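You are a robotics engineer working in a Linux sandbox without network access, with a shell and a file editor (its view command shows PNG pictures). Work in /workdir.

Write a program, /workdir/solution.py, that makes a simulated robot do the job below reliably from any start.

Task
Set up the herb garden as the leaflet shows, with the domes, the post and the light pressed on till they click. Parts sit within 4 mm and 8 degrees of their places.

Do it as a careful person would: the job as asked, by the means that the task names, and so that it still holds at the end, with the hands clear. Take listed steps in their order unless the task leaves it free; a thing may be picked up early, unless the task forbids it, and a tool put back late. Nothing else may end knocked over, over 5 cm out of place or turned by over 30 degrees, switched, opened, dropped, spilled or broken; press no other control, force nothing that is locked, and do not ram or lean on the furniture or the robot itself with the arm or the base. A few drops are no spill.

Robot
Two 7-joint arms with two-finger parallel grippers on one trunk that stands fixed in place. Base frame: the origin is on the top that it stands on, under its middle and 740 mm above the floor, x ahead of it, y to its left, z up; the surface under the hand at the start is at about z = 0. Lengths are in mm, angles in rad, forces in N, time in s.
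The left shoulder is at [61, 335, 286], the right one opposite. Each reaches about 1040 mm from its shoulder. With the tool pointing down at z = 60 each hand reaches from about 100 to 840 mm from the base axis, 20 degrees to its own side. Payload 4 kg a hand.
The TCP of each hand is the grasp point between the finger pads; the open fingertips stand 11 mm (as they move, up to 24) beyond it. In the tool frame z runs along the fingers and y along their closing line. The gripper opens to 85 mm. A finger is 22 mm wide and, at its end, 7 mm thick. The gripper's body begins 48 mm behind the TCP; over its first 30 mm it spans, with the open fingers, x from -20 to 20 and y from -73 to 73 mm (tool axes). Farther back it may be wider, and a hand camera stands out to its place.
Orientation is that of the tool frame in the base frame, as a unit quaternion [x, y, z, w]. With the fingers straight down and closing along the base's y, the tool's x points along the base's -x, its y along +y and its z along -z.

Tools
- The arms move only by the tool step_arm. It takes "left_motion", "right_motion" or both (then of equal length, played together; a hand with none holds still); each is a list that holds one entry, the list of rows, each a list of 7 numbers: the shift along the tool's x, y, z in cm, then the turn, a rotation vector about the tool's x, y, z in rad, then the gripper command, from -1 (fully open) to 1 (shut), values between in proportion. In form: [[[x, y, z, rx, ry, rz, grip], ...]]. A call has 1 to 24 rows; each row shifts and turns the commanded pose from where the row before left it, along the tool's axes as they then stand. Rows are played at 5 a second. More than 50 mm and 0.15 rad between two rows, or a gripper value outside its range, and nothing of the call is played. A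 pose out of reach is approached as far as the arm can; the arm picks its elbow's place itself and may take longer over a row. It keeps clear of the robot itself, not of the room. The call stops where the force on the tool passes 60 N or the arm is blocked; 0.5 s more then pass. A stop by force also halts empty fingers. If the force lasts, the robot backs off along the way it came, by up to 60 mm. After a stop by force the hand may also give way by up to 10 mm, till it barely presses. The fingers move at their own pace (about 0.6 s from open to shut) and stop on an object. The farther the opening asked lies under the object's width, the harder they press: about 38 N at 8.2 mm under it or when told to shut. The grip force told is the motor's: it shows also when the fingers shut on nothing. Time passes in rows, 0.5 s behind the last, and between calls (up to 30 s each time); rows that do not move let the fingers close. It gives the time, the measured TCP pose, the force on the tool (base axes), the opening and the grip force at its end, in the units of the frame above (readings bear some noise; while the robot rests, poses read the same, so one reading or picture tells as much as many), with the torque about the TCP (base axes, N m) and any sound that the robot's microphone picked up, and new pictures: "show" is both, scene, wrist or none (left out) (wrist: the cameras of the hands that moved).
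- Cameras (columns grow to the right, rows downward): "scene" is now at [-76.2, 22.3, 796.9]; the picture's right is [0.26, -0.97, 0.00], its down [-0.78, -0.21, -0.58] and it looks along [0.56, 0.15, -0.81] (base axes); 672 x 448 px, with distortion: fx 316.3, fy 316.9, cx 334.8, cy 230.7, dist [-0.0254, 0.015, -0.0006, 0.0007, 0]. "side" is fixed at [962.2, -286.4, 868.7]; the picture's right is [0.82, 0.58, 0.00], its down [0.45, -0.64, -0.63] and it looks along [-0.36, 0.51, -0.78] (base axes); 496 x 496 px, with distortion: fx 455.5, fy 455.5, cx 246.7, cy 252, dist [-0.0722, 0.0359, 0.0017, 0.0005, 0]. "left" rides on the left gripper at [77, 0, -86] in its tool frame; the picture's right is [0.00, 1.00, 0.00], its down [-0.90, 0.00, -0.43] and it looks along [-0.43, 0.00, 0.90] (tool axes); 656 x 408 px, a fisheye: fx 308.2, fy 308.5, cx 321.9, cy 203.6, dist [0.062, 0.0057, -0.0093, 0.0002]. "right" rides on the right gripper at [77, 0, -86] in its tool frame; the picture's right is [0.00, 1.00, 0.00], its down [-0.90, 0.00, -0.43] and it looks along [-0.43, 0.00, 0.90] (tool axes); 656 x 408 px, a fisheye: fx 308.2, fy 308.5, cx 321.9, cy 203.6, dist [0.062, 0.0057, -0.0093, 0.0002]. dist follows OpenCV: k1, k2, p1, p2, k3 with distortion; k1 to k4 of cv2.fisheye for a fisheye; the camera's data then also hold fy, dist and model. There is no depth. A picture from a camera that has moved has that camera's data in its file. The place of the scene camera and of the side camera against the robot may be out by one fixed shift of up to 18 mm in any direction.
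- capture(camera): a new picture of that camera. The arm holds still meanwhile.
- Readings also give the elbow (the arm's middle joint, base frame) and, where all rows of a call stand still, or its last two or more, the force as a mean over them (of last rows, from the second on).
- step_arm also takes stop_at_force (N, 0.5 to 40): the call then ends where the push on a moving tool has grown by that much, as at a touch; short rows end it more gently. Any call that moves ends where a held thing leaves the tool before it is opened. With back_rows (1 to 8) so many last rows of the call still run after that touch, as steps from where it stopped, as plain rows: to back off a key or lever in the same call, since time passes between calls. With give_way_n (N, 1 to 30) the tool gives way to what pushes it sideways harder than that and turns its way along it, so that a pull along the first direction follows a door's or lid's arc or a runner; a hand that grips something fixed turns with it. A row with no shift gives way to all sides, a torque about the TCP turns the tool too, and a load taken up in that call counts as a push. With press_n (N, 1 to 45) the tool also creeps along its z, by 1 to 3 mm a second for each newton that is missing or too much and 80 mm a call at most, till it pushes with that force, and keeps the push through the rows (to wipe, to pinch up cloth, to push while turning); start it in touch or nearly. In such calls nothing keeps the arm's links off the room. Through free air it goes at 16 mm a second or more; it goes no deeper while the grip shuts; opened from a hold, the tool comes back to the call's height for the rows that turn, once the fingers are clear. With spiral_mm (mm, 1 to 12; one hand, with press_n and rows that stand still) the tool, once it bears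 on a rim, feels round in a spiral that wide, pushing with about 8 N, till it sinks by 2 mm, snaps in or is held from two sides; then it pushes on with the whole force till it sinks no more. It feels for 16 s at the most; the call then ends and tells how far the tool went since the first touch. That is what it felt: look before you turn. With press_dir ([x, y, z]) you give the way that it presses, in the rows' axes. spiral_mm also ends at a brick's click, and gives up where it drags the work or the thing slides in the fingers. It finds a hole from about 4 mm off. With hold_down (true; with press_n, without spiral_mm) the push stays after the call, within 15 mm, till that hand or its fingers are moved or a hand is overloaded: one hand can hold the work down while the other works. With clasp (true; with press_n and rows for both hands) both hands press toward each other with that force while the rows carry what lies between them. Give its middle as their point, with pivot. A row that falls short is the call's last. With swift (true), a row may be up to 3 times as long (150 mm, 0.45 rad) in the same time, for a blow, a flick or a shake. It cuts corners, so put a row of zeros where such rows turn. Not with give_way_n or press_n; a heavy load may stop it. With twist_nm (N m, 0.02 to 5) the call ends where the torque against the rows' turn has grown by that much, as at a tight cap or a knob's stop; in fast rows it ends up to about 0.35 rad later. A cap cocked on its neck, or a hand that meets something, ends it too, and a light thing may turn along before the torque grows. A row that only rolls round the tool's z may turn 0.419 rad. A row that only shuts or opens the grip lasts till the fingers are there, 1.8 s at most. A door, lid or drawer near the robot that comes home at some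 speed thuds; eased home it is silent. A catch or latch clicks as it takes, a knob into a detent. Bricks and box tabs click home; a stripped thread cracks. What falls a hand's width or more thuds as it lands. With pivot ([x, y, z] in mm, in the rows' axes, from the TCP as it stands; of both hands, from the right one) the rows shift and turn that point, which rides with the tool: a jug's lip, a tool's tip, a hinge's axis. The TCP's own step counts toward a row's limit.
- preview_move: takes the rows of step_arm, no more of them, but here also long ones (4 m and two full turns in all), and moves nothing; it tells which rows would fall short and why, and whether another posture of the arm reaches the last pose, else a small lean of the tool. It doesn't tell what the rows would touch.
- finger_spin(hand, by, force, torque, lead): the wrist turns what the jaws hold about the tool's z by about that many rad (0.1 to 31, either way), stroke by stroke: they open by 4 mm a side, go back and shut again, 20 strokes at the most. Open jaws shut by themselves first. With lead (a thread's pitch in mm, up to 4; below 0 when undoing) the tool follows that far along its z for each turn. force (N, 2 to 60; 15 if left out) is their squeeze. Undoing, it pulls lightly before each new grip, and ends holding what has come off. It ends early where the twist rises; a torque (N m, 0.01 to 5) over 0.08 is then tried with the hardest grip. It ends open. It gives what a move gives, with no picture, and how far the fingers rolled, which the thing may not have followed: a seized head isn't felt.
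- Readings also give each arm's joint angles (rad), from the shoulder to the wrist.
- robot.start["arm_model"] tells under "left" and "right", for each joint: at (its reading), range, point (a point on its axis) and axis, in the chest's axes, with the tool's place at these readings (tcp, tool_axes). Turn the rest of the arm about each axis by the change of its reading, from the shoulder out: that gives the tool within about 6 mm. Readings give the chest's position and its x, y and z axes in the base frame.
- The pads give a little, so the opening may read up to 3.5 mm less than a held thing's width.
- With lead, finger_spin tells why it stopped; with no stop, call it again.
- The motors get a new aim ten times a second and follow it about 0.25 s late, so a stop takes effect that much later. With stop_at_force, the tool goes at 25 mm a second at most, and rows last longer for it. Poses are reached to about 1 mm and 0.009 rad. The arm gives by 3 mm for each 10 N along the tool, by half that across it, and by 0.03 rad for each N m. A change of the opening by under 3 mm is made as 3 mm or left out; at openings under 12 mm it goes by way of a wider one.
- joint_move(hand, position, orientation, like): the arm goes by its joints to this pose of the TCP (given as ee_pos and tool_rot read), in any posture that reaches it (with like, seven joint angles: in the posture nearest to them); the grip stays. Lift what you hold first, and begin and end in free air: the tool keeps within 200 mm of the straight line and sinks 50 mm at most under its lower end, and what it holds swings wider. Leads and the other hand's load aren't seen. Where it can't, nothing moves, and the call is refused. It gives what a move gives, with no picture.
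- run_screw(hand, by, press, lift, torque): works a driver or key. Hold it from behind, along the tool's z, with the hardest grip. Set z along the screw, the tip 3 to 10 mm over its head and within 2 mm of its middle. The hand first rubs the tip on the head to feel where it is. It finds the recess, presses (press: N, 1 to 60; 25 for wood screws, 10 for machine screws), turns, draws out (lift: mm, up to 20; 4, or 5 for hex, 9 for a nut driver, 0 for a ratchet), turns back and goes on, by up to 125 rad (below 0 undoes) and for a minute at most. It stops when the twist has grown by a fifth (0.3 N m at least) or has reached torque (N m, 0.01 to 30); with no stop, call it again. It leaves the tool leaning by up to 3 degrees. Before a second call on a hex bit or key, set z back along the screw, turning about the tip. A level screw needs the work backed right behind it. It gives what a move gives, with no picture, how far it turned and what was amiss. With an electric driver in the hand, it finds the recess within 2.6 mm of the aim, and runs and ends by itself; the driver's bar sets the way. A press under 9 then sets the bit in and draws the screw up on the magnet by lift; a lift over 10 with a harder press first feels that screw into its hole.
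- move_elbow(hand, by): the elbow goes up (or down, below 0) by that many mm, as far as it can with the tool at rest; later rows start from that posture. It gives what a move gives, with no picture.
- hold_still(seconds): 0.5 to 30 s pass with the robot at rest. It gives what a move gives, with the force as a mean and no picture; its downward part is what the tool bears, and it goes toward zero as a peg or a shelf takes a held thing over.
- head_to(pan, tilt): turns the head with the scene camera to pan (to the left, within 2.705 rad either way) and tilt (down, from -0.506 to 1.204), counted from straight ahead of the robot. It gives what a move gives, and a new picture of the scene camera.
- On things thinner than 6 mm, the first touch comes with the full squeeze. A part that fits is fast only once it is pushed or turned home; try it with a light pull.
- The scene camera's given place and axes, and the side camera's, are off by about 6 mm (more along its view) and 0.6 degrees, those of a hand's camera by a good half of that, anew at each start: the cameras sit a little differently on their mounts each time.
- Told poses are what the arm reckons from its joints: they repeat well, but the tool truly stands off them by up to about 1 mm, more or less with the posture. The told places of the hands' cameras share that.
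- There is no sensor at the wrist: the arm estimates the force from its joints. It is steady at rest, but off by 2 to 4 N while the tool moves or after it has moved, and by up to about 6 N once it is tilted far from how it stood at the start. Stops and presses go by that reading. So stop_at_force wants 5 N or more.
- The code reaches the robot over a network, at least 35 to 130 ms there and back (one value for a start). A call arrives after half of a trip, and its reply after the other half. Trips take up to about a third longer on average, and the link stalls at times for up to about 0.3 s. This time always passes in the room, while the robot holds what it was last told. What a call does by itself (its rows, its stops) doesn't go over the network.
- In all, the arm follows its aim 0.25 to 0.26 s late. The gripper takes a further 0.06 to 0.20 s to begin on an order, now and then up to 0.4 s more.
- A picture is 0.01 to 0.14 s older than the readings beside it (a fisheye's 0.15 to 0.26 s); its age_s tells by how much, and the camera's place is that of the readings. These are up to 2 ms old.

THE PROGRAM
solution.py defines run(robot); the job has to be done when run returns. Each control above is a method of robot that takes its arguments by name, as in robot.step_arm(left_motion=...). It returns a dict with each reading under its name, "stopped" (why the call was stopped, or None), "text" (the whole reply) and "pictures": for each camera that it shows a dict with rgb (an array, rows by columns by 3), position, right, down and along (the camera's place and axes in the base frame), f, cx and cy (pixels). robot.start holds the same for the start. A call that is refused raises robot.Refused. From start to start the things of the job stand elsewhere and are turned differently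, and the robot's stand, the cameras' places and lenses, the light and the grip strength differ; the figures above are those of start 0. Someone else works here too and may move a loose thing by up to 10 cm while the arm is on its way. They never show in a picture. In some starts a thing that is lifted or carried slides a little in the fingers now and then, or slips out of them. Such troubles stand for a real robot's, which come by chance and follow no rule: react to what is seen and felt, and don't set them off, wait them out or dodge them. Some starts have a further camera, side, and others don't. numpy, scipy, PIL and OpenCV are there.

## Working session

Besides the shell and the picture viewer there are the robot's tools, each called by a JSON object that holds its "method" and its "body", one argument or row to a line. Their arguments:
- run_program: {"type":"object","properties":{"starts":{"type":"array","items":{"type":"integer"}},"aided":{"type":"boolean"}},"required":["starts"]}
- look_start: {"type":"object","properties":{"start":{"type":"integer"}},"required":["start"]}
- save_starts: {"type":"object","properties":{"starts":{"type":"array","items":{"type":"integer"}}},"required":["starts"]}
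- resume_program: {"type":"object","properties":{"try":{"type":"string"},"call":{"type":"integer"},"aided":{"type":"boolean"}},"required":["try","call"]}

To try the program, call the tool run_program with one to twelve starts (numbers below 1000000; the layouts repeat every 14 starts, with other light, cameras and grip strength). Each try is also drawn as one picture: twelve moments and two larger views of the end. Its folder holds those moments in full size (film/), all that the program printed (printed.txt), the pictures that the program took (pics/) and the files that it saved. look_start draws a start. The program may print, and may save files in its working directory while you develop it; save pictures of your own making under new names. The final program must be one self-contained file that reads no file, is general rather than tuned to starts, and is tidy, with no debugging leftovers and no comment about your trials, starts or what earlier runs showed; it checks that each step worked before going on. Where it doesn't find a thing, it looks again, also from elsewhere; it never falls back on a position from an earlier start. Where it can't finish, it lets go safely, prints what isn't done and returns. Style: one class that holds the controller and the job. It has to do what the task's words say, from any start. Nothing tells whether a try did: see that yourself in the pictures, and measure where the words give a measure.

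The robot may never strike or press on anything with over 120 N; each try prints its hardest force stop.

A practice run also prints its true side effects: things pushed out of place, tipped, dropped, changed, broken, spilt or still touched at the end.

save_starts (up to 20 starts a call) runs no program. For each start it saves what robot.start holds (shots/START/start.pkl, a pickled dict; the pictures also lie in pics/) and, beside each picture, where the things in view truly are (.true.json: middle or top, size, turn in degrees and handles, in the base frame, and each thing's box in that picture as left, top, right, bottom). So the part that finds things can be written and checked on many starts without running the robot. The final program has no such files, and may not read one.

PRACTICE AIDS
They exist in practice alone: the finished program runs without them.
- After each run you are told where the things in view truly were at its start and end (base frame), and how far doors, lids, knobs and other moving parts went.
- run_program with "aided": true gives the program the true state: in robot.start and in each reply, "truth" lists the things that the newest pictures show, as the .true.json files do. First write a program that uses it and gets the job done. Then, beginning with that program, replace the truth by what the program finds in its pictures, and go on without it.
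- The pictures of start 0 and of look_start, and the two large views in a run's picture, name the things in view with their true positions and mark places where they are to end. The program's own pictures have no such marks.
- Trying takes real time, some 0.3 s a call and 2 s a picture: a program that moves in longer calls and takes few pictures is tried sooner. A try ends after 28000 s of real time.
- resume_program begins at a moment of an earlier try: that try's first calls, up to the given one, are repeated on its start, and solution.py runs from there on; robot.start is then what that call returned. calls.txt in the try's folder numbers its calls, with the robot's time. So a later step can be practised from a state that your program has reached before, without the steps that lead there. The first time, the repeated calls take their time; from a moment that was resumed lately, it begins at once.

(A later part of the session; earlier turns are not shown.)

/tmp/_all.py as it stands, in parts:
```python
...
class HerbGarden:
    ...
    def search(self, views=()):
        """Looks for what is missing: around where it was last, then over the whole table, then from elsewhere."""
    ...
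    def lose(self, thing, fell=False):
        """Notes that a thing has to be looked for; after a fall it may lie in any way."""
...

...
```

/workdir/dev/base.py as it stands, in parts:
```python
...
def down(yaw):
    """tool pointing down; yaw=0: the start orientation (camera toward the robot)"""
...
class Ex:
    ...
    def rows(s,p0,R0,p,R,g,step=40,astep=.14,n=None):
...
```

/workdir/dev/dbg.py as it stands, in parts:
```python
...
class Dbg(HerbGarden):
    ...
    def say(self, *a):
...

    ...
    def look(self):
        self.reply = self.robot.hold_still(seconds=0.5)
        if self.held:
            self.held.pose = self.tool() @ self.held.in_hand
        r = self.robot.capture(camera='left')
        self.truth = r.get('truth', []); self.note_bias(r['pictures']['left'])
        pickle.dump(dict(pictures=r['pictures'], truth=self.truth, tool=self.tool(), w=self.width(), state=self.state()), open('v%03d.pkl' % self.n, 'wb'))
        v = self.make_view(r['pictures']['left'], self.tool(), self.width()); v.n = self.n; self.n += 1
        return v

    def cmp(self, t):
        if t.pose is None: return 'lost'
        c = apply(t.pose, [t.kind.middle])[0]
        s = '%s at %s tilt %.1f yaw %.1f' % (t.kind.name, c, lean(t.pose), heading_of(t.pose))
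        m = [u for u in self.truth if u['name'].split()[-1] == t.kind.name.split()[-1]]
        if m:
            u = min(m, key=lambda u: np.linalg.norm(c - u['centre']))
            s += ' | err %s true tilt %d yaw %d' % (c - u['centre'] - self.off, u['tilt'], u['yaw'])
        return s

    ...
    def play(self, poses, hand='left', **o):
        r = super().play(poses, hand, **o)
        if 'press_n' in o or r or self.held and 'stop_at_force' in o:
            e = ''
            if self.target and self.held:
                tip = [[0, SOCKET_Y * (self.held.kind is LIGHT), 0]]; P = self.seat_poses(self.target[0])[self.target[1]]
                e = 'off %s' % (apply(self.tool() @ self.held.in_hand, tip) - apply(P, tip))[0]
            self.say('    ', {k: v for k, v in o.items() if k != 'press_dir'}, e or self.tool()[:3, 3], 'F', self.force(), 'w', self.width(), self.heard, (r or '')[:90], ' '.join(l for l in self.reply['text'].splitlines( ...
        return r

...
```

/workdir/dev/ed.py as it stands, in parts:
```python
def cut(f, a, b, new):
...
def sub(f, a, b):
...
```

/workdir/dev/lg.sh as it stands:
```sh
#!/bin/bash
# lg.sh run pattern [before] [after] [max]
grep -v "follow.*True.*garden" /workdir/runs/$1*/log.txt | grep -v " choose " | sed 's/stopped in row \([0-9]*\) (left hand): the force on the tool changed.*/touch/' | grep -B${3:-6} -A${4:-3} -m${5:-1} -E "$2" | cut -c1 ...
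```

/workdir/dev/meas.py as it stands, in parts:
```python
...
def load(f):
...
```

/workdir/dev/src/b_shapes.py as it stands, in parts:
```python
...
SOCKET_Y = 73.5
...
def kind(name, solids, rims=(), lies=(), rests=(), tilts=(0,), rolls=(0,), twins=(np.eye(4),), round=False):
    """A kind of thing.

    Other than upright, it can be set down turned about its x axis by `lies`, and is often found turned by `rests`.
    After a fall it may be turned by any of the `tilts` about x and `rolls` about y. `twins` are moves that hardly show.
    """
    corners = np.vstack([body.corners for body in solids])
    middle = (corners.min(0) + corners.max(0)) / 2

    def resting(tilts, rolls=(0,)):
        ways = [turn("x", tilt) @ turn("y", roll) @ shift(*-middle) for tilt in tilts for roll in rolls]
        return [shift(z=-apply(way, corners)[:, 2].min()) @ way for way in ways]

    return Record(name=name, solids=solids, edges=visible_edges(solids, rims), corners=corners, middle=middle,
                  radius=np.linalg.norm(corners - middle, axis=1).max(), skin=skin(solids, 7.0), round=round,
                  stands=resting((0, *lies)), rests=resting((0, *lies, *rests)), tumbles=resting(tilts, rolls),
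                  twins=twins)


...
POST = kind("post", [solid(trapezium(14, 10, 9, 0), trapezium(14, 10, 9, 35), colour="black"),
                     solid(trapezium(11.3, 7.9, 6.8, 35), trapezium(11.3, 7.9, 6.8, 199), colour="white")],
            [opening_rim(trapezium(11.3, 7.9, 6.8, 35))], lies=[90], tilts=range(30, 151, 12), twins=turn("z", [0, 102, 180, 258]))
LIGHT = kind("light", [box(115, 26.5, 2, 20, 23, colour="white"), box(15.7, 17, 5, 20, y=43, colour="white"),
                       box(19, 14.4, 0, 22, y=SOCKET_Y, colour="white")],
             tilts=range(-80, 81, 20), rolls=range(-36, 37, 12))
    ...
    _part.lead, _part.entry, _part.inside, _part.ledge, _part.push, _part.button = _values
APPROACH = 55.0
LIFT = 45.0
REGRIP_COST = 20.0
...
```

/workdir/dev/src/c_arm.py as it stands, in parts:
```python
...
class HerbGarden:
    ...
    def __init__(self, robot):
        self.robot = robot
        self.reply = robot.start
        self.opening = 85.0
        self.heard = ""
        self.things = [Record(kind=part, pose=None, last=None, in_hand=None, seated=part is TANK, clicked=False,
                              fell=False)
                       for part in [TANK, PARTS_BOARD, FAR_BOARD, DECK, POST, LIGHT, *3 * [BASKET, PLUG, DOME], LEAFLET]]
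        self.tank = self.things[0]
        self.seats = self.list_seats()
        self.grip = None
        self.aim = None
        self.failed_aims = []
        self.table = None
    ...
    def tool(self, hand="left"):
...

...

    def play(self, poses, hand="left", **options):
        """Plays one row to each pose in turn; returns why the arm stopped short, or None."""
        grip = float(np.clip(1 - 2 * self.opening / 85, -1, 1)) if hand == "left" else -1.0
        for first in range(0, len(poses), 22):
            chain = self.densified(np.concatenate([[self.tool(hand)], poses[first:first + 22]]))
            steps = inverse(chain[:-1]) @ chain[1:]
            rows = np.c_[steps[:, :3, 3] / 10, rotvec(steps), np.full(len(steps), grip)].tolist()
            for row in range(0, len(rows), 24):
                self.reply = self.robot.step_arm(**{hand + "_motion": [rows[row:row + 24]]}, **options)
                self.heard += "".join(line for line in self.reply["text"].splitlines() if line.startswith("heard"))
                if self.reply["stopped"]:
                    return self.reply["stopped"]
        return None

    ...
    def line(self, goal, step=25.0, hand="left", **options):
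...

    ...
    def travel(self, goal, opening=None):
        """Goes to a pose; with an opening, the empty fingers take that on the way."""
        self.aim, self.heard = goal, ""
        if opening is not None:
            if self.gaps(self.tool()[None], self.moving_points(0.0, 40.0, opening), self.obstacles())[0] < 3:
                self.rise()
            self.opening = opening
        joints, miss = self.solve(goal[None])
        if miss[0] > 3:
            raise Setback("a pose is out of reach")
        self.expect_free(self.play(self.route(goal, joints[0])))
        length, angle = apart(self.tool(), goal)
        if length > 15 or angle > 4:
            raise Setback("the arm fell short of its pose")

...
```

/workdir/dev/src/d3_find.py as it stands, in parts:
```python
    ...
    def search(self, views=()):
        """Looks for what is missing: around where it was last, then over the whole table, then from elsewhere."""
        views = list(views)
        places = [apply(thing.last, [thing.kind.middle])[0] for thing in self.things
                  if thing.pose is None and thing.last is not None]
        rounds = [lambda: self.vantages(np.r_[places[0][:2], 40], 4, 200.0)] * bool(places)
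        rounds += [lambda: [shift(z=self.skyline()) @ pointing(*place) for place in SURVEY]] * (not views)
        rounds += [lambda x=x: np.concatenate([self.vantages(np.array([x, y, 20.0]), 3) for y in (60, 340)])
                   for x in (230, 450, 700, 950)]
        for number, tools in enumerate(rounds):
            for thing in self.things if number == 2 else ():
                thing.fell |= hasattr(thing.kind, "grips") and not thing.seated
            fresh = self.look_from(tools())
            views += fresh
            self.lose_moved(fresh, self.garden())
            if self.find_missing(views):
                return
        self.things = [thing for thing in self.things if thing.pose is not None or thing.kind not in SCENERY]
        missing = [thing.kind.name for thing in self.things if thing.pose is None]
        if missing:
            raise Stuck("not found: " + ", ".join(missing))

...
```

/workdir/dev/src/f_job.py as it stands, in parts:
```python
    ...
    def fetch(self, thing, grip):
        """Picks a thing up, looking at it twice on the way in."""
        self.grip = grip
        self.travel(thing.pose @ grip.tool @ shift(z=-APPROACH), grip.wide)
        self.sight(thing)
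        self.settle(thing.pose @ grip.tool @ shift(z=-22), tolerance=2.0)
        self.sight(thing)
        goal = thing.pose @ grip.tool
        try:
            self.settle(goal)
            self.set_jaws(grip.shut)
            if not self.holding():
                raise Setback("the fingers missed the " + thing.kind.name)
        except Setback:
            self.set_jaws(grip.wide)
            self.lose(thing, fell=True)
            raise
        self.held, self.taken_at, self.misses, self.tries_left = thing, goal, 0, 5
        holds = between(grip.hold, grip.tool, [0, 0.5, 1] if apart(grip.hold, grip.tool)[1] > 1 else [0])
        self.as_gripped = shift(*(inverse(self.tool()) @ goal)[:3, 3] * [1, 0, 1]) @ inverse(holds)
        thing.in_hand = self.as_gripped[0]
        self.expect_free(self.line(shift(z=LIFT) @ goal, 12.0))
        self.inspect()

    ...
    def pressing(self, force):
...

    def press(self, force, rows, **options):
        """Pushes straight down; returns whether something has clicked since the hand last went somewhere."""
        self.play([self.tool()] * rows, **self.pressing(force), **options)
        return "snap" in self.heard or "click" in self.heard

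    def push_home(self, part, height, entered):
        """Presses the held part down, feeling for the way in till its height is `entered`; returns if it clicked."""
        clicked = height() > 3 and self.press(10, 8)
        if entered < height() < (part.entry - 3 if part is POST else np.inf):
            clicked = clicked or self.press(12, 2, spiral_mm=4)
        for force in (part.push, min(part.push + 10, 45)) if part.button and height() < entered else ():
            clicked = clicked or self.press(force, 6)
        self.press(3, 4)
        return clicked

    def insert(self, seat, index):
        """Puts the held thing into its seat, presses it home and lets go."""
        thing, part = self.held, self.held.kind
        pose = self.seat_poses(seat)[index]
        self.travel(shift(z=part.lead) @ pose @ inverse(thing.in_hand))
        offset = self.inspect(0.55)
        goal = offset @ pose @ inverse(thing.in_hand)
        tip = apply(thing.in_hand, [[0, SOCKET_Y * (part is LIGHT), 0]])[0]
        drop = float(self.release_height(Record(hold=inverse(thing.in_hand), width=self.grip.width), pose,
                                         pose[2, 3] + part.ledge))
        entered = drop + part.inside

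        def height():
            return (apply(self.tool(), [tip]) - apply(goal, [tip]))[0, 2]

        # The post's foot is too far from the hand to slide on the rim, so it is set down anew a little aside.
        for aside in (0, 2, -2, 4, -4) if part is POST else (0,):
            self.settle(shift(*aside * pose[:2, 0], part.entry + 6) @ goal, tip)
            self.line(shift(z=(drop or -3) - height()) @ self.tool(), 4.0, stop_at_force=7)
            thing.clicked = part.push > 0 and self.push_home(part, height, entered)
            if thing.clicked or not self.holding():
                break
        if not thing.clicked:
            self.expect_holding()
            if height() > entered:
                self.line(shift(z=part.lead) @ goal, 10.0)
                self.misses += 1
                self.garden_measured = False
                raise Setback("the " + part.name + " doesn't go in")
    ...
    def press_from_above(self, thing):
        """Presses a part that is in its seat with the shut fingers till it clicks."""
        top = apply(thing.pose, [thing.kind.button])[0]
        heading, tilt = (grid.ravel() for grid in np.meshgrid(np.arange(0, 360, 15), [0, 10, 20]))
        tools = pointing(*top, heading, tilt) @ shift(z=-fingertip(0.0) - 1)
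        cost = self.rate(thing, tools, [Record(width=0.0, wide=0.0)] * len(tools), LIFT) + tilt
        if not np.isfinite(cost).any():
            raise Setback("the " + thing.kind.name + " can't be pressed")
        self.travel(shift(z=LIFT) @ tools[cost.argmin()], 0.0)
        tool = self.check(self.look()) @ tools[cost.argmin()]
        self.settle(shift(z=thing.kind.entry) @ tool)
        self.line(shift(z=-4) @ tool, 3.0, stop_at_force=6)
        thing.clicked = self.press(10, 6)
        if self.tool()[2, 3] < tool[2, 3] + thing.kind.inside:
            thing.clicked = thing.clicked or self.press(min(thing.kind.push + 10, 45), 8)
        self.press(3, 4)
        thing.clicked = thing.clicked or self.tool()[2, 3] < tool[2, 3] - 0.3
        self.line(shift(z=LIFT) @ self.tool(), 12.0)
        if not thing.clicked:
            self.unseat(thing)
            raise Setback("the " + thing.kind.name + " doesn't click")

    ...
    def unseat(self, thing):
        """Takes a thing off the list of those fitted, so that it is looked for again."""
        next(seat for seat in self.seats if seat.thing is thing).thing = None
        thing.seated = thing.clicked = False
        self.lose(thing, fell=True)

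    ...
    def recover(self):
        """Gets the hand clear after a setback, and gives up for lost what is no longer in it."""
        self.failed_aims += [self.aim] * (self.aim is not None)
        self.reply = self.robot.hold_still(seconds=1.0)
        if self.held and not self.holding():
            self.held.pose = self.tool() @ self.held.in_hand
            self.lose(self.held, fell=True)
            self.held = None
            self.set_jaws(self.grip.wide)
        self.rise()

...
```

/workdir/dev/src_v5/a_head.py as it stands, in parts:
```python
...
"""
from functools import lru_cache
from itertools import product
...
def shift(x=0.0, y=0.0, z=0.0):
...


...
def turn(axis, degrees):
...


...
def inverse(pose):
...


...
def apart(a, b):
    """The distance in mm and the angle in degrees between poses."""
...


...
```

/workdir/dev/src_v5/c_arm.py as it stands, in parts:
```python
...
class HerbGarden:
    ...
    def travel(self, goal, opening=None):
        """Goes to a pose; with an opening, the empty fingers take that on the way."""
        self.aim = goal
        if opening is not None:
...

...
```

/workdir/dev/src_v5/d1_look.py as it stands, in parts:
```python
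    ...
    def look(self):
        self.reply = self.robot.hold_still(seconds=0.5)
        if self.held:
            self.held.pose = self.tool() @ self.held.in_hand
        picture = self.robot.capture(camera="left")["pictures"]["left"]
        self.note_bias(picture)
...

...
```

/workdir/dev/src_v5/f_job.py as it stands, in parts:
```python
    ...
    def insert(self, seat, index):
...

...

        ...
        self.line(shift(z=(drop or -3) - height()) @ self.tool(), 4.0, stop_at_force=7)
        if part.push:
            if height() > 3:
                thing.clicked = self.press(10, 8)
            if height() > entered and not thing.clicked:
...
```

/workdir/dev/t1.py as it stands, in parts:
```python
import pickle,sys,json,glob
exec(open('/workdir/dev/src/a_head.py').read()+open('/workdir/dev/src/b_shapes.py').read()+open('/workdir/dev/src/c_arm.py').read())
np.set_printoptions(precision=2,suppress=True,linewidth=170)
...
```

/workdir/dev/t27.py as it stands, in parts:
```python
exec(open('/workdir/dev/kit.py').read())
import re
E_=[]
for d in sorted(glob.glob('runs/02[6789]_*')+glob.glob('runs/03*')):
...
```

```bash
cd /workdir && cat > /tmp/e.py <<'E'
exec(open('/workdir/dev/ed.py').read())
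sub('a_head.py','from functools','import re\nfrom functools')
sub('c_arm.py','        self.heard = ""\n','')
sub('c_arm.py','self.aim, self.heard = goal, ""','self.aim = goal')
sub('c_arm.py','''                self.reply = self.robot.step_arm(**{hand + "_motion": [rows[row:row + 24]]}, **options)
                self.heard += "".join(line for line in self.reply["text"].splitlines() if line.startswith("heard"))
''','''                self.reply = self.listen(self.robot.step_arm(**{hand + "_motion": [rows[row:row + 24]]}, **options))
''')
sub('c_arm.py','''    def play(self, poses''','''    def listen(self, reply):
        """Notes from a reply's sounds that the part at the hand has clicked, or has popped loose again."""
        for sound in re.findall("snap|click|pop", "".join(re.findall("(?m)^heard.*", reply["text"]))):
            parts = [thing for thing in self.things if thing.kind.button and thing.clicked == (sound == "pop")
                     and (thing is self.held or thing.seated and thing.pose is not None)]
            ways = [0 if thing is self.held else apart(thing.pose @ shift(*thing.kind.button), self.tool())[0]
                    for thing in parts]
            if parts:
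                parts[np.argmin(ways)].clicked = sound != "pop"
        return reply

    def wait(self, seconds):
        self.reply = self.listen(self.robot.hold_still(seconds=seconds))

    def play(self, poses''')
sub('d1_look.py','self.reply = self.robot.hold_still(seconds=0.5)','self.wait(0.5)')
sub('d1_look.py','self.robot.capture(camera="left")["pictures"]','self.listen(self.robot.capture(camera="left"))["pictures"]')
sub('f_job.py','self.reply = self.robot.hold_still(seconds=1.0)','self.wait(1.0)')
sub('b_shapes.py','                  twins=twins)\n','                  twins=twins, grips=[], button=None)\n')
sub('d3_find.py','hasattr(thing.kind, "grips") and not thing.seated','bool(thing.kind.grips) and not thing.seated')
cut('f_job.py','    def press(self, force','    def insert(self','''    def press(self, force, rows, **options):
        """Pushes straight down."""
        self.play([self.tool()] * rows, **self.pressing(force), **options)

    def push_home(self, thing, height, entered):
        """Presses the held thing down, feeling for the way in till its height is under `entered`."""
        part = thing.kind
        if height() > 3 and not thing.clicked:
            self.press(10, 8)
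        if entered < height() < (part.entry - 3 if part is POST else np.inf) and not thing.clicked:
            self.press(12, 2, spiral_mm=4)
        for force in (part.push, min(part.push + 10, 45)):
            if part.button and height() < entered and not thing.clicked:
                self.press(force, 6)
        self.press(3, 4)

''')
sub('f_job.py','''            thing.clicked = part.push > 0 and self.push_home(part, height, entered)
''','''            if part.push:
                self.push_home(thing, height, entered)
''')
sub('f_job.py','''        goal = offset @ pose @ inverse(thing.in_hand)
''','''        goal = offset @ pose @ (AGAINST_SAG if part is LIGHT else np.eye(4)) @ inverse(thing.in_hand)
        thing.clicked = False
''')
sub('b_shapes.py','APPROACH = 55.0\n','''# The light's bar sags within the play of its socket while it is pressed on, so it is held up a little.
AGAINST_SAG = shift(y=SOCKET_Y) @ turn("x", -1.5) @ shift(y=-SOCKET_Y)
APPROACH = 55.0
''')
cut('f_job.py','''        thing.clicked = self.press(10, 6)''','''        self.line(shift(z=LIFT) @ self.tool(), 12.0)''','''        self.press(10, 6)
        if self.tool()[2, 3] < tool[2, 3] + thing.kind.inside and not thing.clicked:
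            self.press(min(thing.kind.push + 10, 45), 8)
        silent = not thing.clicked
        self.press(3, 4)
        if silent and self.tool()[2, 3] < tool[2, 3] - 0.3:  # it was home already
            thing.clicked = True
''')
sub('/workdir/dev/dbg.py','self.reply = self.robot.hold_still(seconds=0.5)','self.wait(0.5)')
sub('/workdir/dev/dbg.py',"r = self.robot.capture(camera='left')","r = self.listen(self.robot.capture(camera='left'))")
sub('/workdir/dev/dbg.py',"self.heard, ","")
sub('/workdir/dev/dbg.py',"    def cmp(self, t):","""    def listen(self, reply):
        r = super().listen(reply)
        for l in reply['text'].splitlines():
            if l.startswith('heard'): self.say('      ', l, [t.kind.name for t in self.things if t.clicked])
        return r

    def put_back(self):
        if self.held: self.say('PUT BACK')
        super().put_back()

    def cmp(self, t):""")
E
python /tmp/e.py; dev/mk.sh; sed -n '/def press_from_above/,/the job/p' dev/src/f_job.py
```

```text
    def press_from_above(self, thing):
        """Presses a part that is in its seat with the shut fingers till it clicks."""
        top = apply(thing.pose, [thing.kind.button])[0]
        heading, tilt = (grid.ravel() for grid in np.meshgrid(np.arange(0, 360, 15), [0, 10, 20]))
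        tools = pointing(*top, heading, tilt) @ shift(z=-fingertip(0.0) - 1)
        cost = self.rate(thing, tools, [Record(width=0.0, wide=0.0)] * len(tools), LIFT) + tilt
        if not np.isfinite(cost).any():
            raise Setback("the " + thing.kind.name + " can't be pressed")
        self.travel(shift(z=LIFT) @ tools[cost.argmin()], 0.0)
        tool = self.check(self.look()) @ tools[cost.argmin()]
        self.settle(shift(z=thing.kind.entry) @ tool)
        self.line(shift(z=-4) @ tool, 3.0, stop_at_force=6)
        self.press(10, 6)
        if self.tool()[2, 3] < tool[2, 3] + thing.kind.inside and not thing.clicked:
            self.press(min(thing.kind.push + 10, 45), 8)
        silent = not thing.clicked
        self.press(3, 4)
        if silent and self.tool()[2, 3] < tool[2, 3] - 0.3:  # it was home already
            thing.clicked = True
        self.line(shift(z=LIFT) @ self.tool(), 12.0)
        if not thing.clicked:
            self.unseat(thing)
            raise Setback("the " + thing.kind.name + " doesn't click")

    # ------------------------------------------------------------ the job
```

```bash
cd /workdir && cat > /tmp/e.py <<'E'
exec(open('/workdir/dev/ed.py').read())
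sub('c_arm.py','''            parts = [thing for thing in self.things if thing.kind.button and thing.clicked == (sound == "pop")
                     and (thing is self.held or thing.seated and thing.pose is not None)]
''','''            parts = [thing for thing in self.things
                     if thing.kind.button and thing.pose is not None and thing.clicked == (sound == "pop")]
''')
sub('f_job.py','''            thing.clicked = False
            self.lose(thing, fell=True)
''','''            self.lose(thing, fell=True)
''')
sub('f_job.py','thing.seated = thing.clicked = False','thing.seated = False')
E
python /tmp/e.py; dev/mk.sh
```

```text
(no output)
```

{"method": "run_program", "body": {
  "starts": [63,68,69,70,71,72],
  "aided": true
}}

```text
start 63: the program ran to its end; ended at 665 s after 437 calls; force stops 0; side effects: none; picture: runs/031_start63/film.png
truly, at the start (base frame, mm): herb garden tank middle [591.0, 217.0, 39.0], turned 99.0 degrees; grow deck middle [812.0, 189.0, 22.0], turned -78.0 degrees; grow basket middle [384.0, 300.0, 36.0], turned 100.0 degrees; peat plug middle [231.0, 289.0, 38.0], turned -8.0 degrees; grow basket middle [394.0, 222.0, 36.0], turned 141.0 degrees; peat plug middle [305.0, 197.0, 38.0], turned 175.0 degrees; grow basket middle [371.0, 145.0, 36.0], turned 170.0 degrees; peat plug middle [317.0, 362.0, 28.0], turned -108.0 degrees; grow dome middle [194.0, 365.0, 23.0], turned 137.0 degrees; grow dome middle [235.0, 176.0, 25.0], turned -77.0 degrees; grow dome middle [145.0, 58.0, 20.0], turned 104.0 degrees; lamp post middle [180.0, 208.0, 24.0], turned -5.0 degrees; grow light middle [1012.0, 204.0, 23.0], turned 132.0 degrees; herb garden leaflet middle [517.0, -101.0, 133.0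], turned 178.0 degrees; herb garden parts board middle [283.0, 199.0, 12.0], turned 175.0 degrees
truly, at the end (base frame, mm): herb garden tank middle [591.0, 217.0, 39.0], turned 99.0 degrees; grow deck middle [607.0, 220.0, 84.0], turned -81.0 degrees; grow basket middle [608.0, 221.0, 69.0], turned 56.0 degrees; peat plug middle [608.0, 222.0, 74.0], turned -72.0 degrees; grow basket middle [595.0, 305.0, 69.0], turned 122.0 degrees; peat plug middle [621.0, 135.0, 74.0], turned -177.0 degrees; grow basket middle [621.0, 136.0, 69.0], turned 151.0 degrees; peat plug middle [594.0, 306.0, 74.0], turned -147.0 degrees; grow dome middle [595.0, 305.0, 101.0], turned 145.0 degrees; grow dome middle [608.0, 221.0, 101.0], turned 27.0 degrees; grow dome middle [621.0, 136.0, 101.0], turned 109.0 degrees; lamp post middle [535.0, 209.0, 150.0], turned 99.0 degrees; grow light middle [577.0, 215.0, 242.0], turned 98.0 degrees; herb garden leaflet middle [517.0, -101.0, 133.0], turned 178.0 degrees
Setback: moved: basket
The herb garden is set up. | sim 665 real 627

start 68: the program ran to its end; ended at 652 s after 430 calls; force stops 0; side effects: none; picture: runs/031_start68/film.png
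truly, at the start (base frame, mm): herb garden tank middle [575.0, 172.0, 39.0], turned 180.0 degrees; grow deck middle [807.0, 215.0, 22.0], turned -95.0 degrees; grow basket middle [360.0, 273.0, 36.0], turned 72.0 degrees; peat plug middle [435.0, 376.0, 12.0], turned 139.0 degrees; grow basket middle [369.0, 202.0, 36.0], turned -180.0 degrees; peat plug middle [297.0, 202.0, 38.0], turned -180.0 degrees; grow basket middle [393.0, 109.0, 36.0], turned -14.0 degrees; peat plug middle [297.0, 112.0, 38.0], turned -180.0 degrees; grow dome middle [248.0, 349.0, 25.0], turned 89.0 degrees; grow dome middle [160.0, 43.0, 21.0], turned -162.0 degrees; grow dome middle [229.0, 112.0, 25.0], turned -180.0 degrees; lamp post middle [171.0, 202.0, 24.0], turned 0.0 degrees; grow light middle [1024.0, 210.0, 21.0], turned -168.0 degrees; herb garden leaflet middle [599.0, -94.0, 133.0], turned -178.0 degrees; herb garden parts board middle [275.0, 202.0, 12.0], turned -180.0 degrees
truly, at the end (base frame, mm): herb garden tank middle [575.0, 172.0, 39.0], turned -180.0 degrees; grow deck middle [575.0, 188.0, 84.0], turned 180.0 degrees; grow basket middle [491.0, 188.0, 69.0], turned 66.0 degrees; peat plug middle [662.0, 188.0, 74.0], turned 6.0 degrees; grow basket middle [661.0, 187.0, 69.0], turned -169.0 degrees; peat plug middle [489.0, 188.0, 74.0], turned -173.0 degrees; grow basket middle [575.0, 187.0, 69.0], turned 3.0 degrees; peat plug middle [575.0, 186.0, 74.0], turned -146.0 degrees; grow dome middle [491.0, 188.0, 101.0], turned 93.0 degrees; grow dome middle [575.0, 187.0, 101.0], turned -97.0 degrees; grow dome middle [661.0, 187.0, 101.0], turned -115.0 degrees; lamp post middle [575.0, 115.0, 150.0], turned -180.0 degrees; grow light middle [575.0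, 157.0, 242.0], turned 180.0 degrees; herb garden leaflet middle [599.0, -94.0, 133.0], turned -178.0 degrees
Setback: the post is turned otherwise
Setback: the post is turned otherwise
The herb garden is set up. | sim 652 real 602

start 69: the program ran to its end; ended at 688 s after 449 calls; force stops 0; side effects: none; picture: runs/031_start69/film.png
truly, at the start (base frame, mm): herb garden tank middle [583.0, 170.0, 39.0], turned 75.0 degrees; grow deck middle [856.0, 198.0, 22.0], turned -89.0 degrees; grow basket middle [368.0, 282.0, 36.0], turned 35.0 degrees; peat plug middle [272.0, 319.0, 38.0], turned -168.0 degrees; grow basket middle [352.0, 193.0, 36.0], turned -179.0 degrees; peat plug middle [238.0, 241.0, 38.0], turned 69.0 degrees; grow basket middle [354.0, 103.0, 36.0], turned -179.0 degrees; peat plug middle [282.0, 102.0, 38.0], turned -179.0 degrees; grow dome middle [220.0, 158.0, 25.0], turned -50.0 degrees; grow dome middle [154.0, 355.0, 21.0], turned 160.0 degrees; grow dome middle [192.0, 34.0, 23.0], turned 13.0 degrees; lamp post middle [154.0, 190.0, 24.0], turned 1.0 degrees; grow light middle [1008.0, 201.0, 21.0], turned -89.0 degrees; herb garden leaflet middle [601.0, -101.0, 133.0], turned -179.0 degrees; herb garden parts board middle [258.0, 191.0, 12.0], turned -179.0 degrees
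truly, at the end (base frame, mm): herb garden tank middle [584.0, 170.0, 39.0], turned 75.0 degrees; grow deck middle [599.0, 165.0, 84.0], turned -105.0 degrees; grow basket middle [598.0, 164.0, 69.0], turned -36.0 degrees; peat plug middle [599.0, 165.0, 74.0], turned 103.0 degrees; grow basket middle [621.0, 246.0, 69.0], turned -109.0 degrees; peat plug middle [621.0, 247.0, 74.0], turned 12.0 degrees; grow basket middle [578.0, 82.0, 69.0], turned 143.0 degrees; peat plug middle [577.0, 82.0, 74.0], turned -163.0 degrees; grow dome middle [621.0, 246.0, 101.0], turned -76.0 degrees; grow dome middle [598.0, 164.0, 101.0], turned 8.0 degrees; grow dome middle [578.0, 82.0, 101.0], turned 16.0 degrees; lamp post middle [529.0, 184.0, 150.0], turned 75.0 degrees; grow light middle [569.0, 173.0, 242.0], turned 75.0 degrees; herb garden leaflet middle [601.0, -101.0, 133.0], turned -179.0 degrees
Setback: stopped in row 4 (left hand): the arm was blocked; the commanded pose is now the measured one
The herb garden is set up. | sim 688 real 638

start 70: the program ran to its end; ended at 645 s after 431 calls; force stops 0; side effects: none; picture: runs/031_start70/film.png
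truly, at the start (base frame, mm): herb garden tank middle [552.0, 225.0, 39.0], turned -87.0 degrees; grow deck middle [743.0, 197.0, 22.0], turned -90.0 degrees; grow basket middle [229.0, 276.0, 36.0], turned 82.0 degrees; peat plug middle [422.0, 280.0, 12.0], turned 127.0 degrees; grow basket middle [357.0, 200.0, 36.0], turned 180.0 degrees; peat plug middle [393.0, 364.0, 28.0], turned 73.0 degrees; grow basket middle [372.0, 127.0, 36.0], turned 44.0 degrees; peat plug middle [284.0, 111.0, 38.0], turned 180.0 degrees; grow dome middle [284.0, 346.0, 25.0], turned 97.0 degrees; grow dome middle [217.0, 201.0, 25.0], turned 180.0 degrees; grow dome middle [216.0, 111.0, 25.0], turned 180.0 degrees; lamp post middle [159.0, 201.0, 24.0], turned 0.0 degrees; grow light middle [958.0, 198.0, 21.0], turned 4.0 degrees; herb garden leaflet middle [594.0, -105.0, 133.0], turned 172.0 degrees; herb garden parts board middle [263.0, 201.0, 12.0], turned 180.0 degrees
truly, at the end (base frame, mm): herb garden tank middle [551.0, 225.0, 39.0], turned -87.0 degrees; grow deck middle [535.0, 225.0, 84.0], turned -87.0 degrees; grow basket middle [531.0, 310.0, 69.0], turned 148.0 degrees; peat plug middle [532.0, 311.0, 74.0], turned 109.0 degrees; grow basket middle [535.0, 225.0, 69.0], turned 154.0 degrees; peat plug middle [539.0, 142.0, 74.0], turned 33.0 degrees; grow basket middle [540.0, 140.0, 69.0], turned 21.0 degrees; peat plug middle [537.0, 224.0, 74.0], turned -135.0 degrees; grow dome middle [535.0, 225.0, 101.0], turned 29.0 degrees; grow dome middle [531.0, 310.0, 101.0], turned 173.0 degrees; grow dome middle [540.0, 140.0, 101.0], turned 155.0 degrees; lamp post middle [608.0, 229.0, 150.0], turned -87.0 degrees; grow light middle [566.0, 226.0, 242.0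], turned -87.0 degrees; herb garden leaflet middle [594.0, -105.0, 133.0], turned 172.0 degrees
Setback: the post is turned otherwise
Setback: the post is turned otherwise
The herb garden is set up. | sim 644 real 630

start 71: the program ran to its end; ended at 574 s after 394 calls; force stops 0; side effects: none; picture: runs/031_start71/film.png
truly, at the start (base frame, mm): herb garden tank middle [561.0, 208.0, 39.0], turned 103.0 degrees; grow deck middle [806.0, 264.0, 22.0], turned -95.0 degrees; grow basket middle [394.0, 325.0, 36.0], turned -95.0 degrees; peat plug middle [292.0, 293.0, 38.0], turned 104.0 degrees; grow basket middle [406.0, 214.0, 36.0], turned -74.0 degrees; peat plug middle [323.0, 202.0, 38.0], turned 179.0 degrees; grow basket middle [393.0, 110.0, 36.0], turned 179.0 degrees; peat plug middle [321.0, 112.0, 38.0], turned 179.0 degrees; grow dome middle [303.0, 362.0, 22.0], turned 119.0 degrees; grow dome middle [255.0, 204.0, 25.0], turned 179.0 degrees; grow dome middle [253.0, 114.0, 25.0], turned 179.0 degrees; lamp post middle [197.0, 205.0, 24.0], turned -1.0 degrees; grow light middle [968.0, 175.0, 21.0], turned 82.0 degrees; herb garden leaflet middle [512.0, -104.0, 133.0], turned -173.0 degrees; herb garden parts board middle [301.0, 203.0, 12.0], turned 179.0 degrees
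truly, at the end (base frame, mm): herb garden tank middle [561.0, 208.0, 39.0], turned 103.0 degrees; grow deck middle [577.0, 212.0, 84.0], turned -77.0 degrees; grow basket middle [577.0, 213.0, 69.0], turned -137.0 degrees; peat plug middle [597.0, 130.0, 74.0], turned 33.0 degrees; grow basket middle [556.0, 296.0, 69.0], turned -107.0 degrees; peat plug middle [555.0, 294.0, 74.0], turned -159.0 degrees; grow basket middle [597.0, 129.0, 69.0], turned 160.0 degrees; peat plug middle [576.0, 214.0, 74.0], turned -161.0 degrees; grow dome middle [556.0, 296.0, 101.0], turned 72.0 degrees; grow dome middle [577.0, 213.0, 101.0], turned -73.0 degrees; grow dome middle [597.0, 129.0, 101.0], turned 138.0 degrees; lamp post middle [505.0, 195.0, 150.0], turned 104.0 degrees; grow light middle [546.0, 206.0, 242.0], turned 105.0 degrees; herb garden leaflet middle [512.0, -104.0, 133.0], turned -173.0 degrees
The herb garden is set up. | sim 574 real 566

start 72: the program ran to its end; ended at 681 s after 458 calls; force stops 0; side effects: none; picture: runs/031_start72/film.png
truly, at the start (base frame, mm): herb garden tank middle [596.0, 244.0, 39.0], turned 61.0 degrees; grow deck middle [824.0, 213.0, 22.0], turned -92.0 degrees; grow basket middle [190.0, 348.0, 36.0], turned 127.0 degrees; peat plug middle [297.0, 292.0, 38.0], turned 180.0 degrees; grow basket middle [240.0, 127.0, 36.0], turned -43.0 degrees; peat plug middle [297.0, 202.0, 38.0], turned 180.0 degrees; grow basket middle [348.0, 121.0, 36.0], turned 89.0 degrees; peat plug middle [236.0, 268.0, 38.0], turned -84.0 degrees; grow dome middle [271.0, 348.0, 25.0], turned -176.0 degrees; grow dome middle [229.0, 202.0, 25.0], turned -180.0 degrees; grow dome middle [421.0, 118.0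, 21.0], turned -92.0 degrees; lamp post middle [171.0, 202.0, 24.0], turned 0.0 degrees; grow light middle [997.0, 172.0, 21.0], turned 100.0 degrees; herb garden leaflet middle [541.0, -102.0, 133.0], turned 169.0 degrees; herb garden parts board middle [275.0, 202.0, 12.0], turned 180.0 degrees
truly, at the end (base frame, mm): herb garden tank middle [596.0, 244.0, 39.0], turned 61.0 degrees; grow deck middle [610.0, 236.0, 84.0], turned -119.0 degrees; grow basket middle [569.0, 163.0, 69.0], turned 1.0 degrees; peat plug middle [652.0, 311.0, 74.0], turned 143.0 degrees; grow basket middle [652.0, 311.0, 69.0], turned 42.0 degrees; peat plug middle [610.0, 237.0, 74.0], turned -124.0 degrees; grow basket middle [610.0, 237.0, 69.0], turned 151.0 degrees; peat plug middle [569.0, 162.0, 74.0], turned -11.0 degrees; grow dome middle [652.0, 311.0, 101.0], turned 115.0 degrees; grow dome middle [569.0, 163.0, 101.0], turned -90.0 degrees; grow dome middle [610.0, 237.0, 101.0], turned -3.0 degrees; lamp post middle [546.0, 272.0, 150.0], turned 61.0 degrees; grow light middle [583.0, 251.0, 242.0], turned 61.0 degrees; herb garden leaflet middle [541.0, -102.0, 133.0], turned 169.0 degrees
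Setback: the post is turned otherwise
Setback: moved: post
The herb garden is set up. | sim 681 real 628
```

```bash
cd /workdir && for s in 68 70 72; do W=170 dev/lg.sh 031_start$s "turned otherwise|moved: post" 2 2 3; echo; done; W=170 dev/lg.sh 031_start69 "blocked" 5 6; python dev/t29.py 031 | grep light
```

```text
 470.2 FETCH post at [171.6 201.8  23.2] tilt 89.9 yaw 0.0 | err [-0.6 -0.3 -0.9] true tilt 90 yaw 0 grip at [  0.   14.2 100.2] lean 20 head -90 w 24
 478.0   follow v77 True agree 0.69->0.68/87 moved [ 0.6 -0.3  0.1] 0.2 post at [171.9 201.5  23.1] tilt 89.9 yaw -0.2 | err [-0.3 -0.6 -0.9] true tilt 90 yaw 0
Setback: the post is turned otherwise
 482.5 FETCH post at [172.2 201.2  22.7] tilt 90.5 yaw -177.8 | err [ 0.  -0.9 -1.3] true tilt 90 yaw 0 grip at [ 20.3  -0.  192.4] lean 23 head -86 w 14
 488.8   follow v78 True agree 0.49->0.60/55 moved [ 1.8 -0.2  0. ] 0.1 post at [174.2 201.1  22.7] tilt 90.5 yaw -177.7 | err [ 2.1 -1.1 -1.3] true tilt 90 yaw 0
Setback: the post is turned otherwise
 493.6 FETCH post at [172.5 201.6  23. ] tilt 90.4 yaw -0.1 | err [ 0.3 -0.5 -1.1] true tilt 90 yaw 0 grip at [  0.   18.  146.6] lean 20 head -90 w 24
 499.2   follow v79 True agree 0.66->0.67/77 moved [-0.3 -0.1  0. ] 0.1 post at [172.1 201.6  22.9] tilt 90.5 yaw -0.2 | err [-0.1 -0.6 -1.1] true tilt 90 yaw 0

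 474.4 FETCH post at [157.8 200.1  22.6] tilt 89.9 yaw -0.2 | err [-0.1 -1.2 -1.4] true tilt 90 yaw 0 grip at [  0.   19.9 102.2] lean 20 head -90 w 24
 481.0   follow v77 True agree 0.71->0.70/87 moved [-0.4  1.5  0.1] 0.1 post at [157.4 201.6  22.6] tilt 89.9 yaw -0.2 | err [-0.5  0.3 -1.4] true tilt 90 yaw 0
Setback: the post is turned otherwise
 485.5 FETCH post at [157.8 201.4  22.2] tilt 90.2 yaw -179.0 | err [-0.2  0.1 -1.8] true tilt 90 yaw 0 grip at [ 20.3  -0.  192.4] lean 23 head -86 w 14
 491.3   follow v78 True agree 0.57->0.62/57 moved [ 1.1 -2.1  0. ] 0.1 post at [159.  199.3  22.2] tilt 90.3 yaw -178.8 | err [ 1.1 -2.  -1.8] true tilt 90 yaw 0
Setback: the post is turned otherwise
 495.9 FETCH post at [157.3 199.8  22.4] tilt 90.4 yaw -0.1 | err [-0.6 -1.5 -1.7] true tilt 90 yaw 0 grip at [  0.   18.  191.6] lean 20 head -90 w 24
 501.0   follow v79 True agree 0.66->0.67/62 moved [ 0.2 -0.1  0.1] 0.1 post at [157.4 199.7  22.4] tilt 90.4 yaw -0.2 | err [-0.5 -1.6 -1.6] true tilt 90 yaw 0

 485.3 FETCH post at [171.1 200.1  23.8] tilt 89.6 yaw 0.2 | err [ 0.5 -0.5 -0.2] true tilt 90 yaw 0 grip at [  0.   14.2 100.2] lean 20 head -90 w 24
 493.1   follow v77 True agree 0.65->0.66/90 moved [0.  0.4 0.1] 0.3 post at [170.6 200.4  23.8] tilt 89.6 yaw -0.1 | err [ 0.  -0.1 -0.2] true tilt 90 yaw 0
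Setback: the post is turned otherwise
 497.6 FETCH post at [170.2 200.9  23.6] tilt 90.0 yaw 179.9 | err [-0.4  0.4 -0.4] true tilt 90 yaw 0 grip at [-18.4  -0.  101.7] lean 24 head 85 w 14
 507.3   follow v78 True agree 0.74->0.80/79 moved [-2.2 -0.9  0. ] 0.7 post at [169.4 200.1  23.6] tilt 90.0 yaw -179.3 | err [-1.2 -0.5 -0.4] true tilt 90 yaw 0
--
 535.9 FETCH post at [463.9  89.4  99.5] tilt 0.0 yaw -84.6 | err [-1.7 -0.2 -0.5] true tilt 0 yaw 21 grip at [  0.    0.  199.1] lean 0 head -85 w 14.0
 544.6   follow v84 False agree 0.44->0.44/39 moved [0. 0. 0.] 0.0 post at [463.9  89.4  99.5] tilt 0.0 yaw -84.6 | err [-1.7 -0.2 -0.5] true tilt 0 yaw 21
Setback: moved: post
 571.9   follow v88 False agree 0.33->0.33/150 moved [0. 0. 0.] 0.0 post at [546.6 269.9 149.5] tilt 0.0 yaw 60.6 | err [ 81.  180.4  49.5] true tilt 0 yaw 21
 571.9   follow v88 False agree 0.47->0.47/187 moved [0. 0. 0.] 0.0 post at [463.9  89.4  99.5] tilt 0.0 yaw -84.6 | err [-1.7 -0.2 -0.5] true tilt 0 yaw 21

 138.5   follow v20 True agree 0.72->0.74/422 moved [ 0.9 -0.9 -0. ] 0.1 tank at [585.6 170.   39. ] tilt 0.0 yaw 74.9 | err [ 0.9 -0.8 -0. ] true tilt 0 yaw 75
 138.5 garden tank 0.71/129 deck 0.75/293
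 138.5 FETCH light at [1009.1  202.    21. ] tilt 0.0 yaw -89.1 | err [-0.6  0.2 -0. ] true tilt 0 yaw -89 grip at [-0.  54.1 24.7] lean 56 head 1 w 38.0
 148.8   follow v21 True agree 0.89->0.92/65 moved [-0.4 -0.5 -0.1] 0.1 light at [1008.7  201.4   20.9] tilt 0.0 yaw -89.2 | err [-1.  -0.3 -0.1] true tilt 0 yaw -89
 152.1   follow v22 True agree 0.90->0.90/42 moved [-0.2 -0.1 -0. ] 0.1 light at [1008.5  201.4   20.9] tilt 0.1 yaw -89.0 | err [-1.2 -0.4 -0.1] true tilt 0 yaw -89
 157.8      {} [1024.2  203.7   43. ] F [1.1 0.2 0.4] w 38.0 stopped in row 4 (left hand): the arm was blocked; the commanded pose is now the measured  
Setback: stopped in row 4 (left hand): the arm was blocked; the commanded pose is now the measured one
 162.6 SETDOWN [866.3 223.   10. ] -151
 170.8   in hand v23 agree 0.87/29 w 38.0 [ 0.  -0.   0.2] [-0.3  0.7 -0.1] light at [878.9 196.6  59.4] tilt 1.0 yaw -150.6 | err [-0.8  0.9 -0.7] true tilt 1 yaw -151
 174.2      {'stop_at_force': 5} [893.1 175.5  34.8] F [1.5 1.1 2. ] w 38.0 touch
 178.8   follow v24 True agree 0.88->0.94/75 moved [-0.3 -0.3 -0.2] 0.4 light at [880.8 195.6  20.9] tilt 0.1 yaw -151.1 | err [-0.9  0.8 -0.2] true tilt 0 yaw -151
 178.8 FETCH light at [880.8 195.6  20.9] tilt 0.1 yaw -151.1 | err [-0.9  0.8 -0.2] true tilt 0 yaw -151 grip at [50.7 -0.  25.9] lean 25 head 29 w 54.0
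light 6 mean [  0.    0.2 242.    2.  229. ] sd [0.7 0.4 0.  0.  0. ] xy worst [0.3 0.4 0.6 1.1 1.5] tilt max 2.0 z 242.0 242.0
```

```bash
cd /workdir && python - <<'E'
import pickle,glob,re
for d in sorted(glob.glob('runs/031*')):
    fs=sorted(glob.glob(d+'/v*.pkl')); out=[]
    for f in fs[-5:]:
        r=pickle.load(open(f,'rb'))
        for u in r['truth']:
            if 'light' in u['name']: out.append('%s %s %d'%(u['centre'],u['foot_top_z'],u['tilt']))
    print(d[5:],out[0],'|',out[1],'|',out[-1])
    L=open(d+'/log.txt').read().splitlines(); i=max(i for i,l in enumerate(L) if 'INSERT light' in l)
    print('   ',L[i][7:],'|',' '.join(re.search(r'off (\[.*?\])',l)[1] for l in L[i:i+9] if 'off [' in l), [re.search(r'tilt \S+',l)[0] for l in L[i:i+12] if 'follow' in l and 'light at' in l])
E
```

```text
031_start63 [576.0, 215.0, 281.0] [268.0, 294.0] 1 | [577.0, 215.0, 242.0] [229.0, 255.0] 2 | [577.0, 215.0, 242.0] [229.0, 255.0] 2
    INSERT light 11 lean 11 head 8 | [-0.8 -0.2 11.3] [-0.3 -0.3  7.5] [ 0.6 -0.3  0.7] [ 0.2 -0.2  0.8] ['tilt 0.2']
031_start68 [575.0, 157.0, 283.0] [271.0, 295.0] 1 | [575.0, 157.0, 242.0] [229.0, 255.0] 2 | [575.0, 157.0, 242.0] [229.0, 255.0] 2
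    INSERT light 11 lean 10 head 90 | [ 0.2 -0.4  7.5] [ 0.3 -0.3  7.3] [ 0.8 -0.8  0.7] [ 0.4 -0.4  0.8] ['tilt 0.9']
031_start69 [570.0, 171.0, 282.0] [270.0, 294.0] 0 | [569.0, 173.0, 242.0] [229.0, 255.0] 2 | [569.0, 173.0, 242.0] [229.0, 255.0] 2
    INSERT light 11 lean 30 head -16 | [ 0.7 -0.2 16.9] [ 0.4 -0.3 16.5] [-0.7 -0.1  6.9] [ 1.1 -0.8 -1.1] [ 0.4 -0.5 -1. ] ['tilt 2.6']
031_start70 [565.0, 228.0, 283.0] [271.0, 294.0] 0 | [566.0, 226.0, 242.0] [229.0, 255.0] 2 | [566.0, 226.0, 242.0] [229.0, 255.0] 2
    INSERT light 11 lean 11 head 3 | [ 0.4 -0.2 10.1] [ 0.9 -0.3  4.6] [ 2.5 -0.8  0.3] [ 0.8 -0.4  0.2] ['tilt 1.8']
031_start71 [547.0, 207.0, 282.0] [270.0, 294.0] 1 | [546.0, 206.0, 242.0] [229.0, 255.0] 2 | [546.0, 206.0, 242.0] [229.0, 255.0] 2
    INSERT light 11 lean 31 head 14 | [-0.1 -0.7 15.9] [-0.3 -1.1  7.3] [ 1.4 -0.8 -1.9] [ 0.9 -0.7 -1.7] ['tilt 2.2']
031_start72 [582.0, 252.0, 282.0] [269.0, 295.0] 1 | [583.0, 251.0, 242.0] [229.0, 255.0] 2 | [583.0, 251.0, 242.0] [229.0, 255.0] 2
    INSERT light 11 lean 11 head -29 | [-0.1 -0.2  6.7] [ 0.2 -0.2  6.6] [ 1.3 -0.7 -0.8] [ 0.9 -0.7 -0.6] ['tilt 0.8']
```

```bash
cd /workdir; ls dev/src dev; wc -l dev/src/*.py; cat dev/mk.sh
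```

```text
dev:
ba.py
ba2.py
base.py
dbg.py
dims.py
e1.py
e2.py
e3.py
e4.py
e5.py
e6.py
ed.py
inj_room.py
kit.py
lg.sh
m1.py
m2.py
m3.py
meas.py
mk.sh
mont.py
mount0.npy
mount3.npy
mv.py
old_sift.py
show.py
src
src_v1
src_v2
src_v3
src_v4
src_v5
t1.py
t10.py
t11.py
t12.py
t13.py
t14.py
t15.py
t16.py
t17.py
t18.py
t19.py
t2.py
t20.py
t21.py
t22.py
t23.py
t24.py
t25.py
t26.py
t27.py
t28.py
t29.py
t3.py
t4.py
t5.py
t6.py
t7.py
t8.py
t9.py
truthkit.py
x1.py
x2.py
x3.py
xbase.py
xtail.py

dev/src:
a_head.py
b2_lens.py
b3_colour.py
b_shapes.py
c_arm.py
d1_look.py
d2_fit.py
d3_find.py
e_plan.py
f_job.py
   200 dev/src/a_head.py
    68 dev/src/b2_lens.py
    45 dev/src/b3_colour.py
   164 dev/src/b_shapes.py
   322 dev/src/c_arm.py
    76 dev/src/d1_look.py
   104 dev/src/d2_fit.py
   356 dev/src/d3_find.py
   227 dev/src/e_plan.py
   417 dev/src/f_job.py
  1979 total
#!/bin/bash
cd /workdir; if [ "$1" = final ]; then cat dev/src/*.py > solution.py; else cat dev/src/*.py dev/dbg.py $@ > solution.py; fi; python -c "import solution"
```

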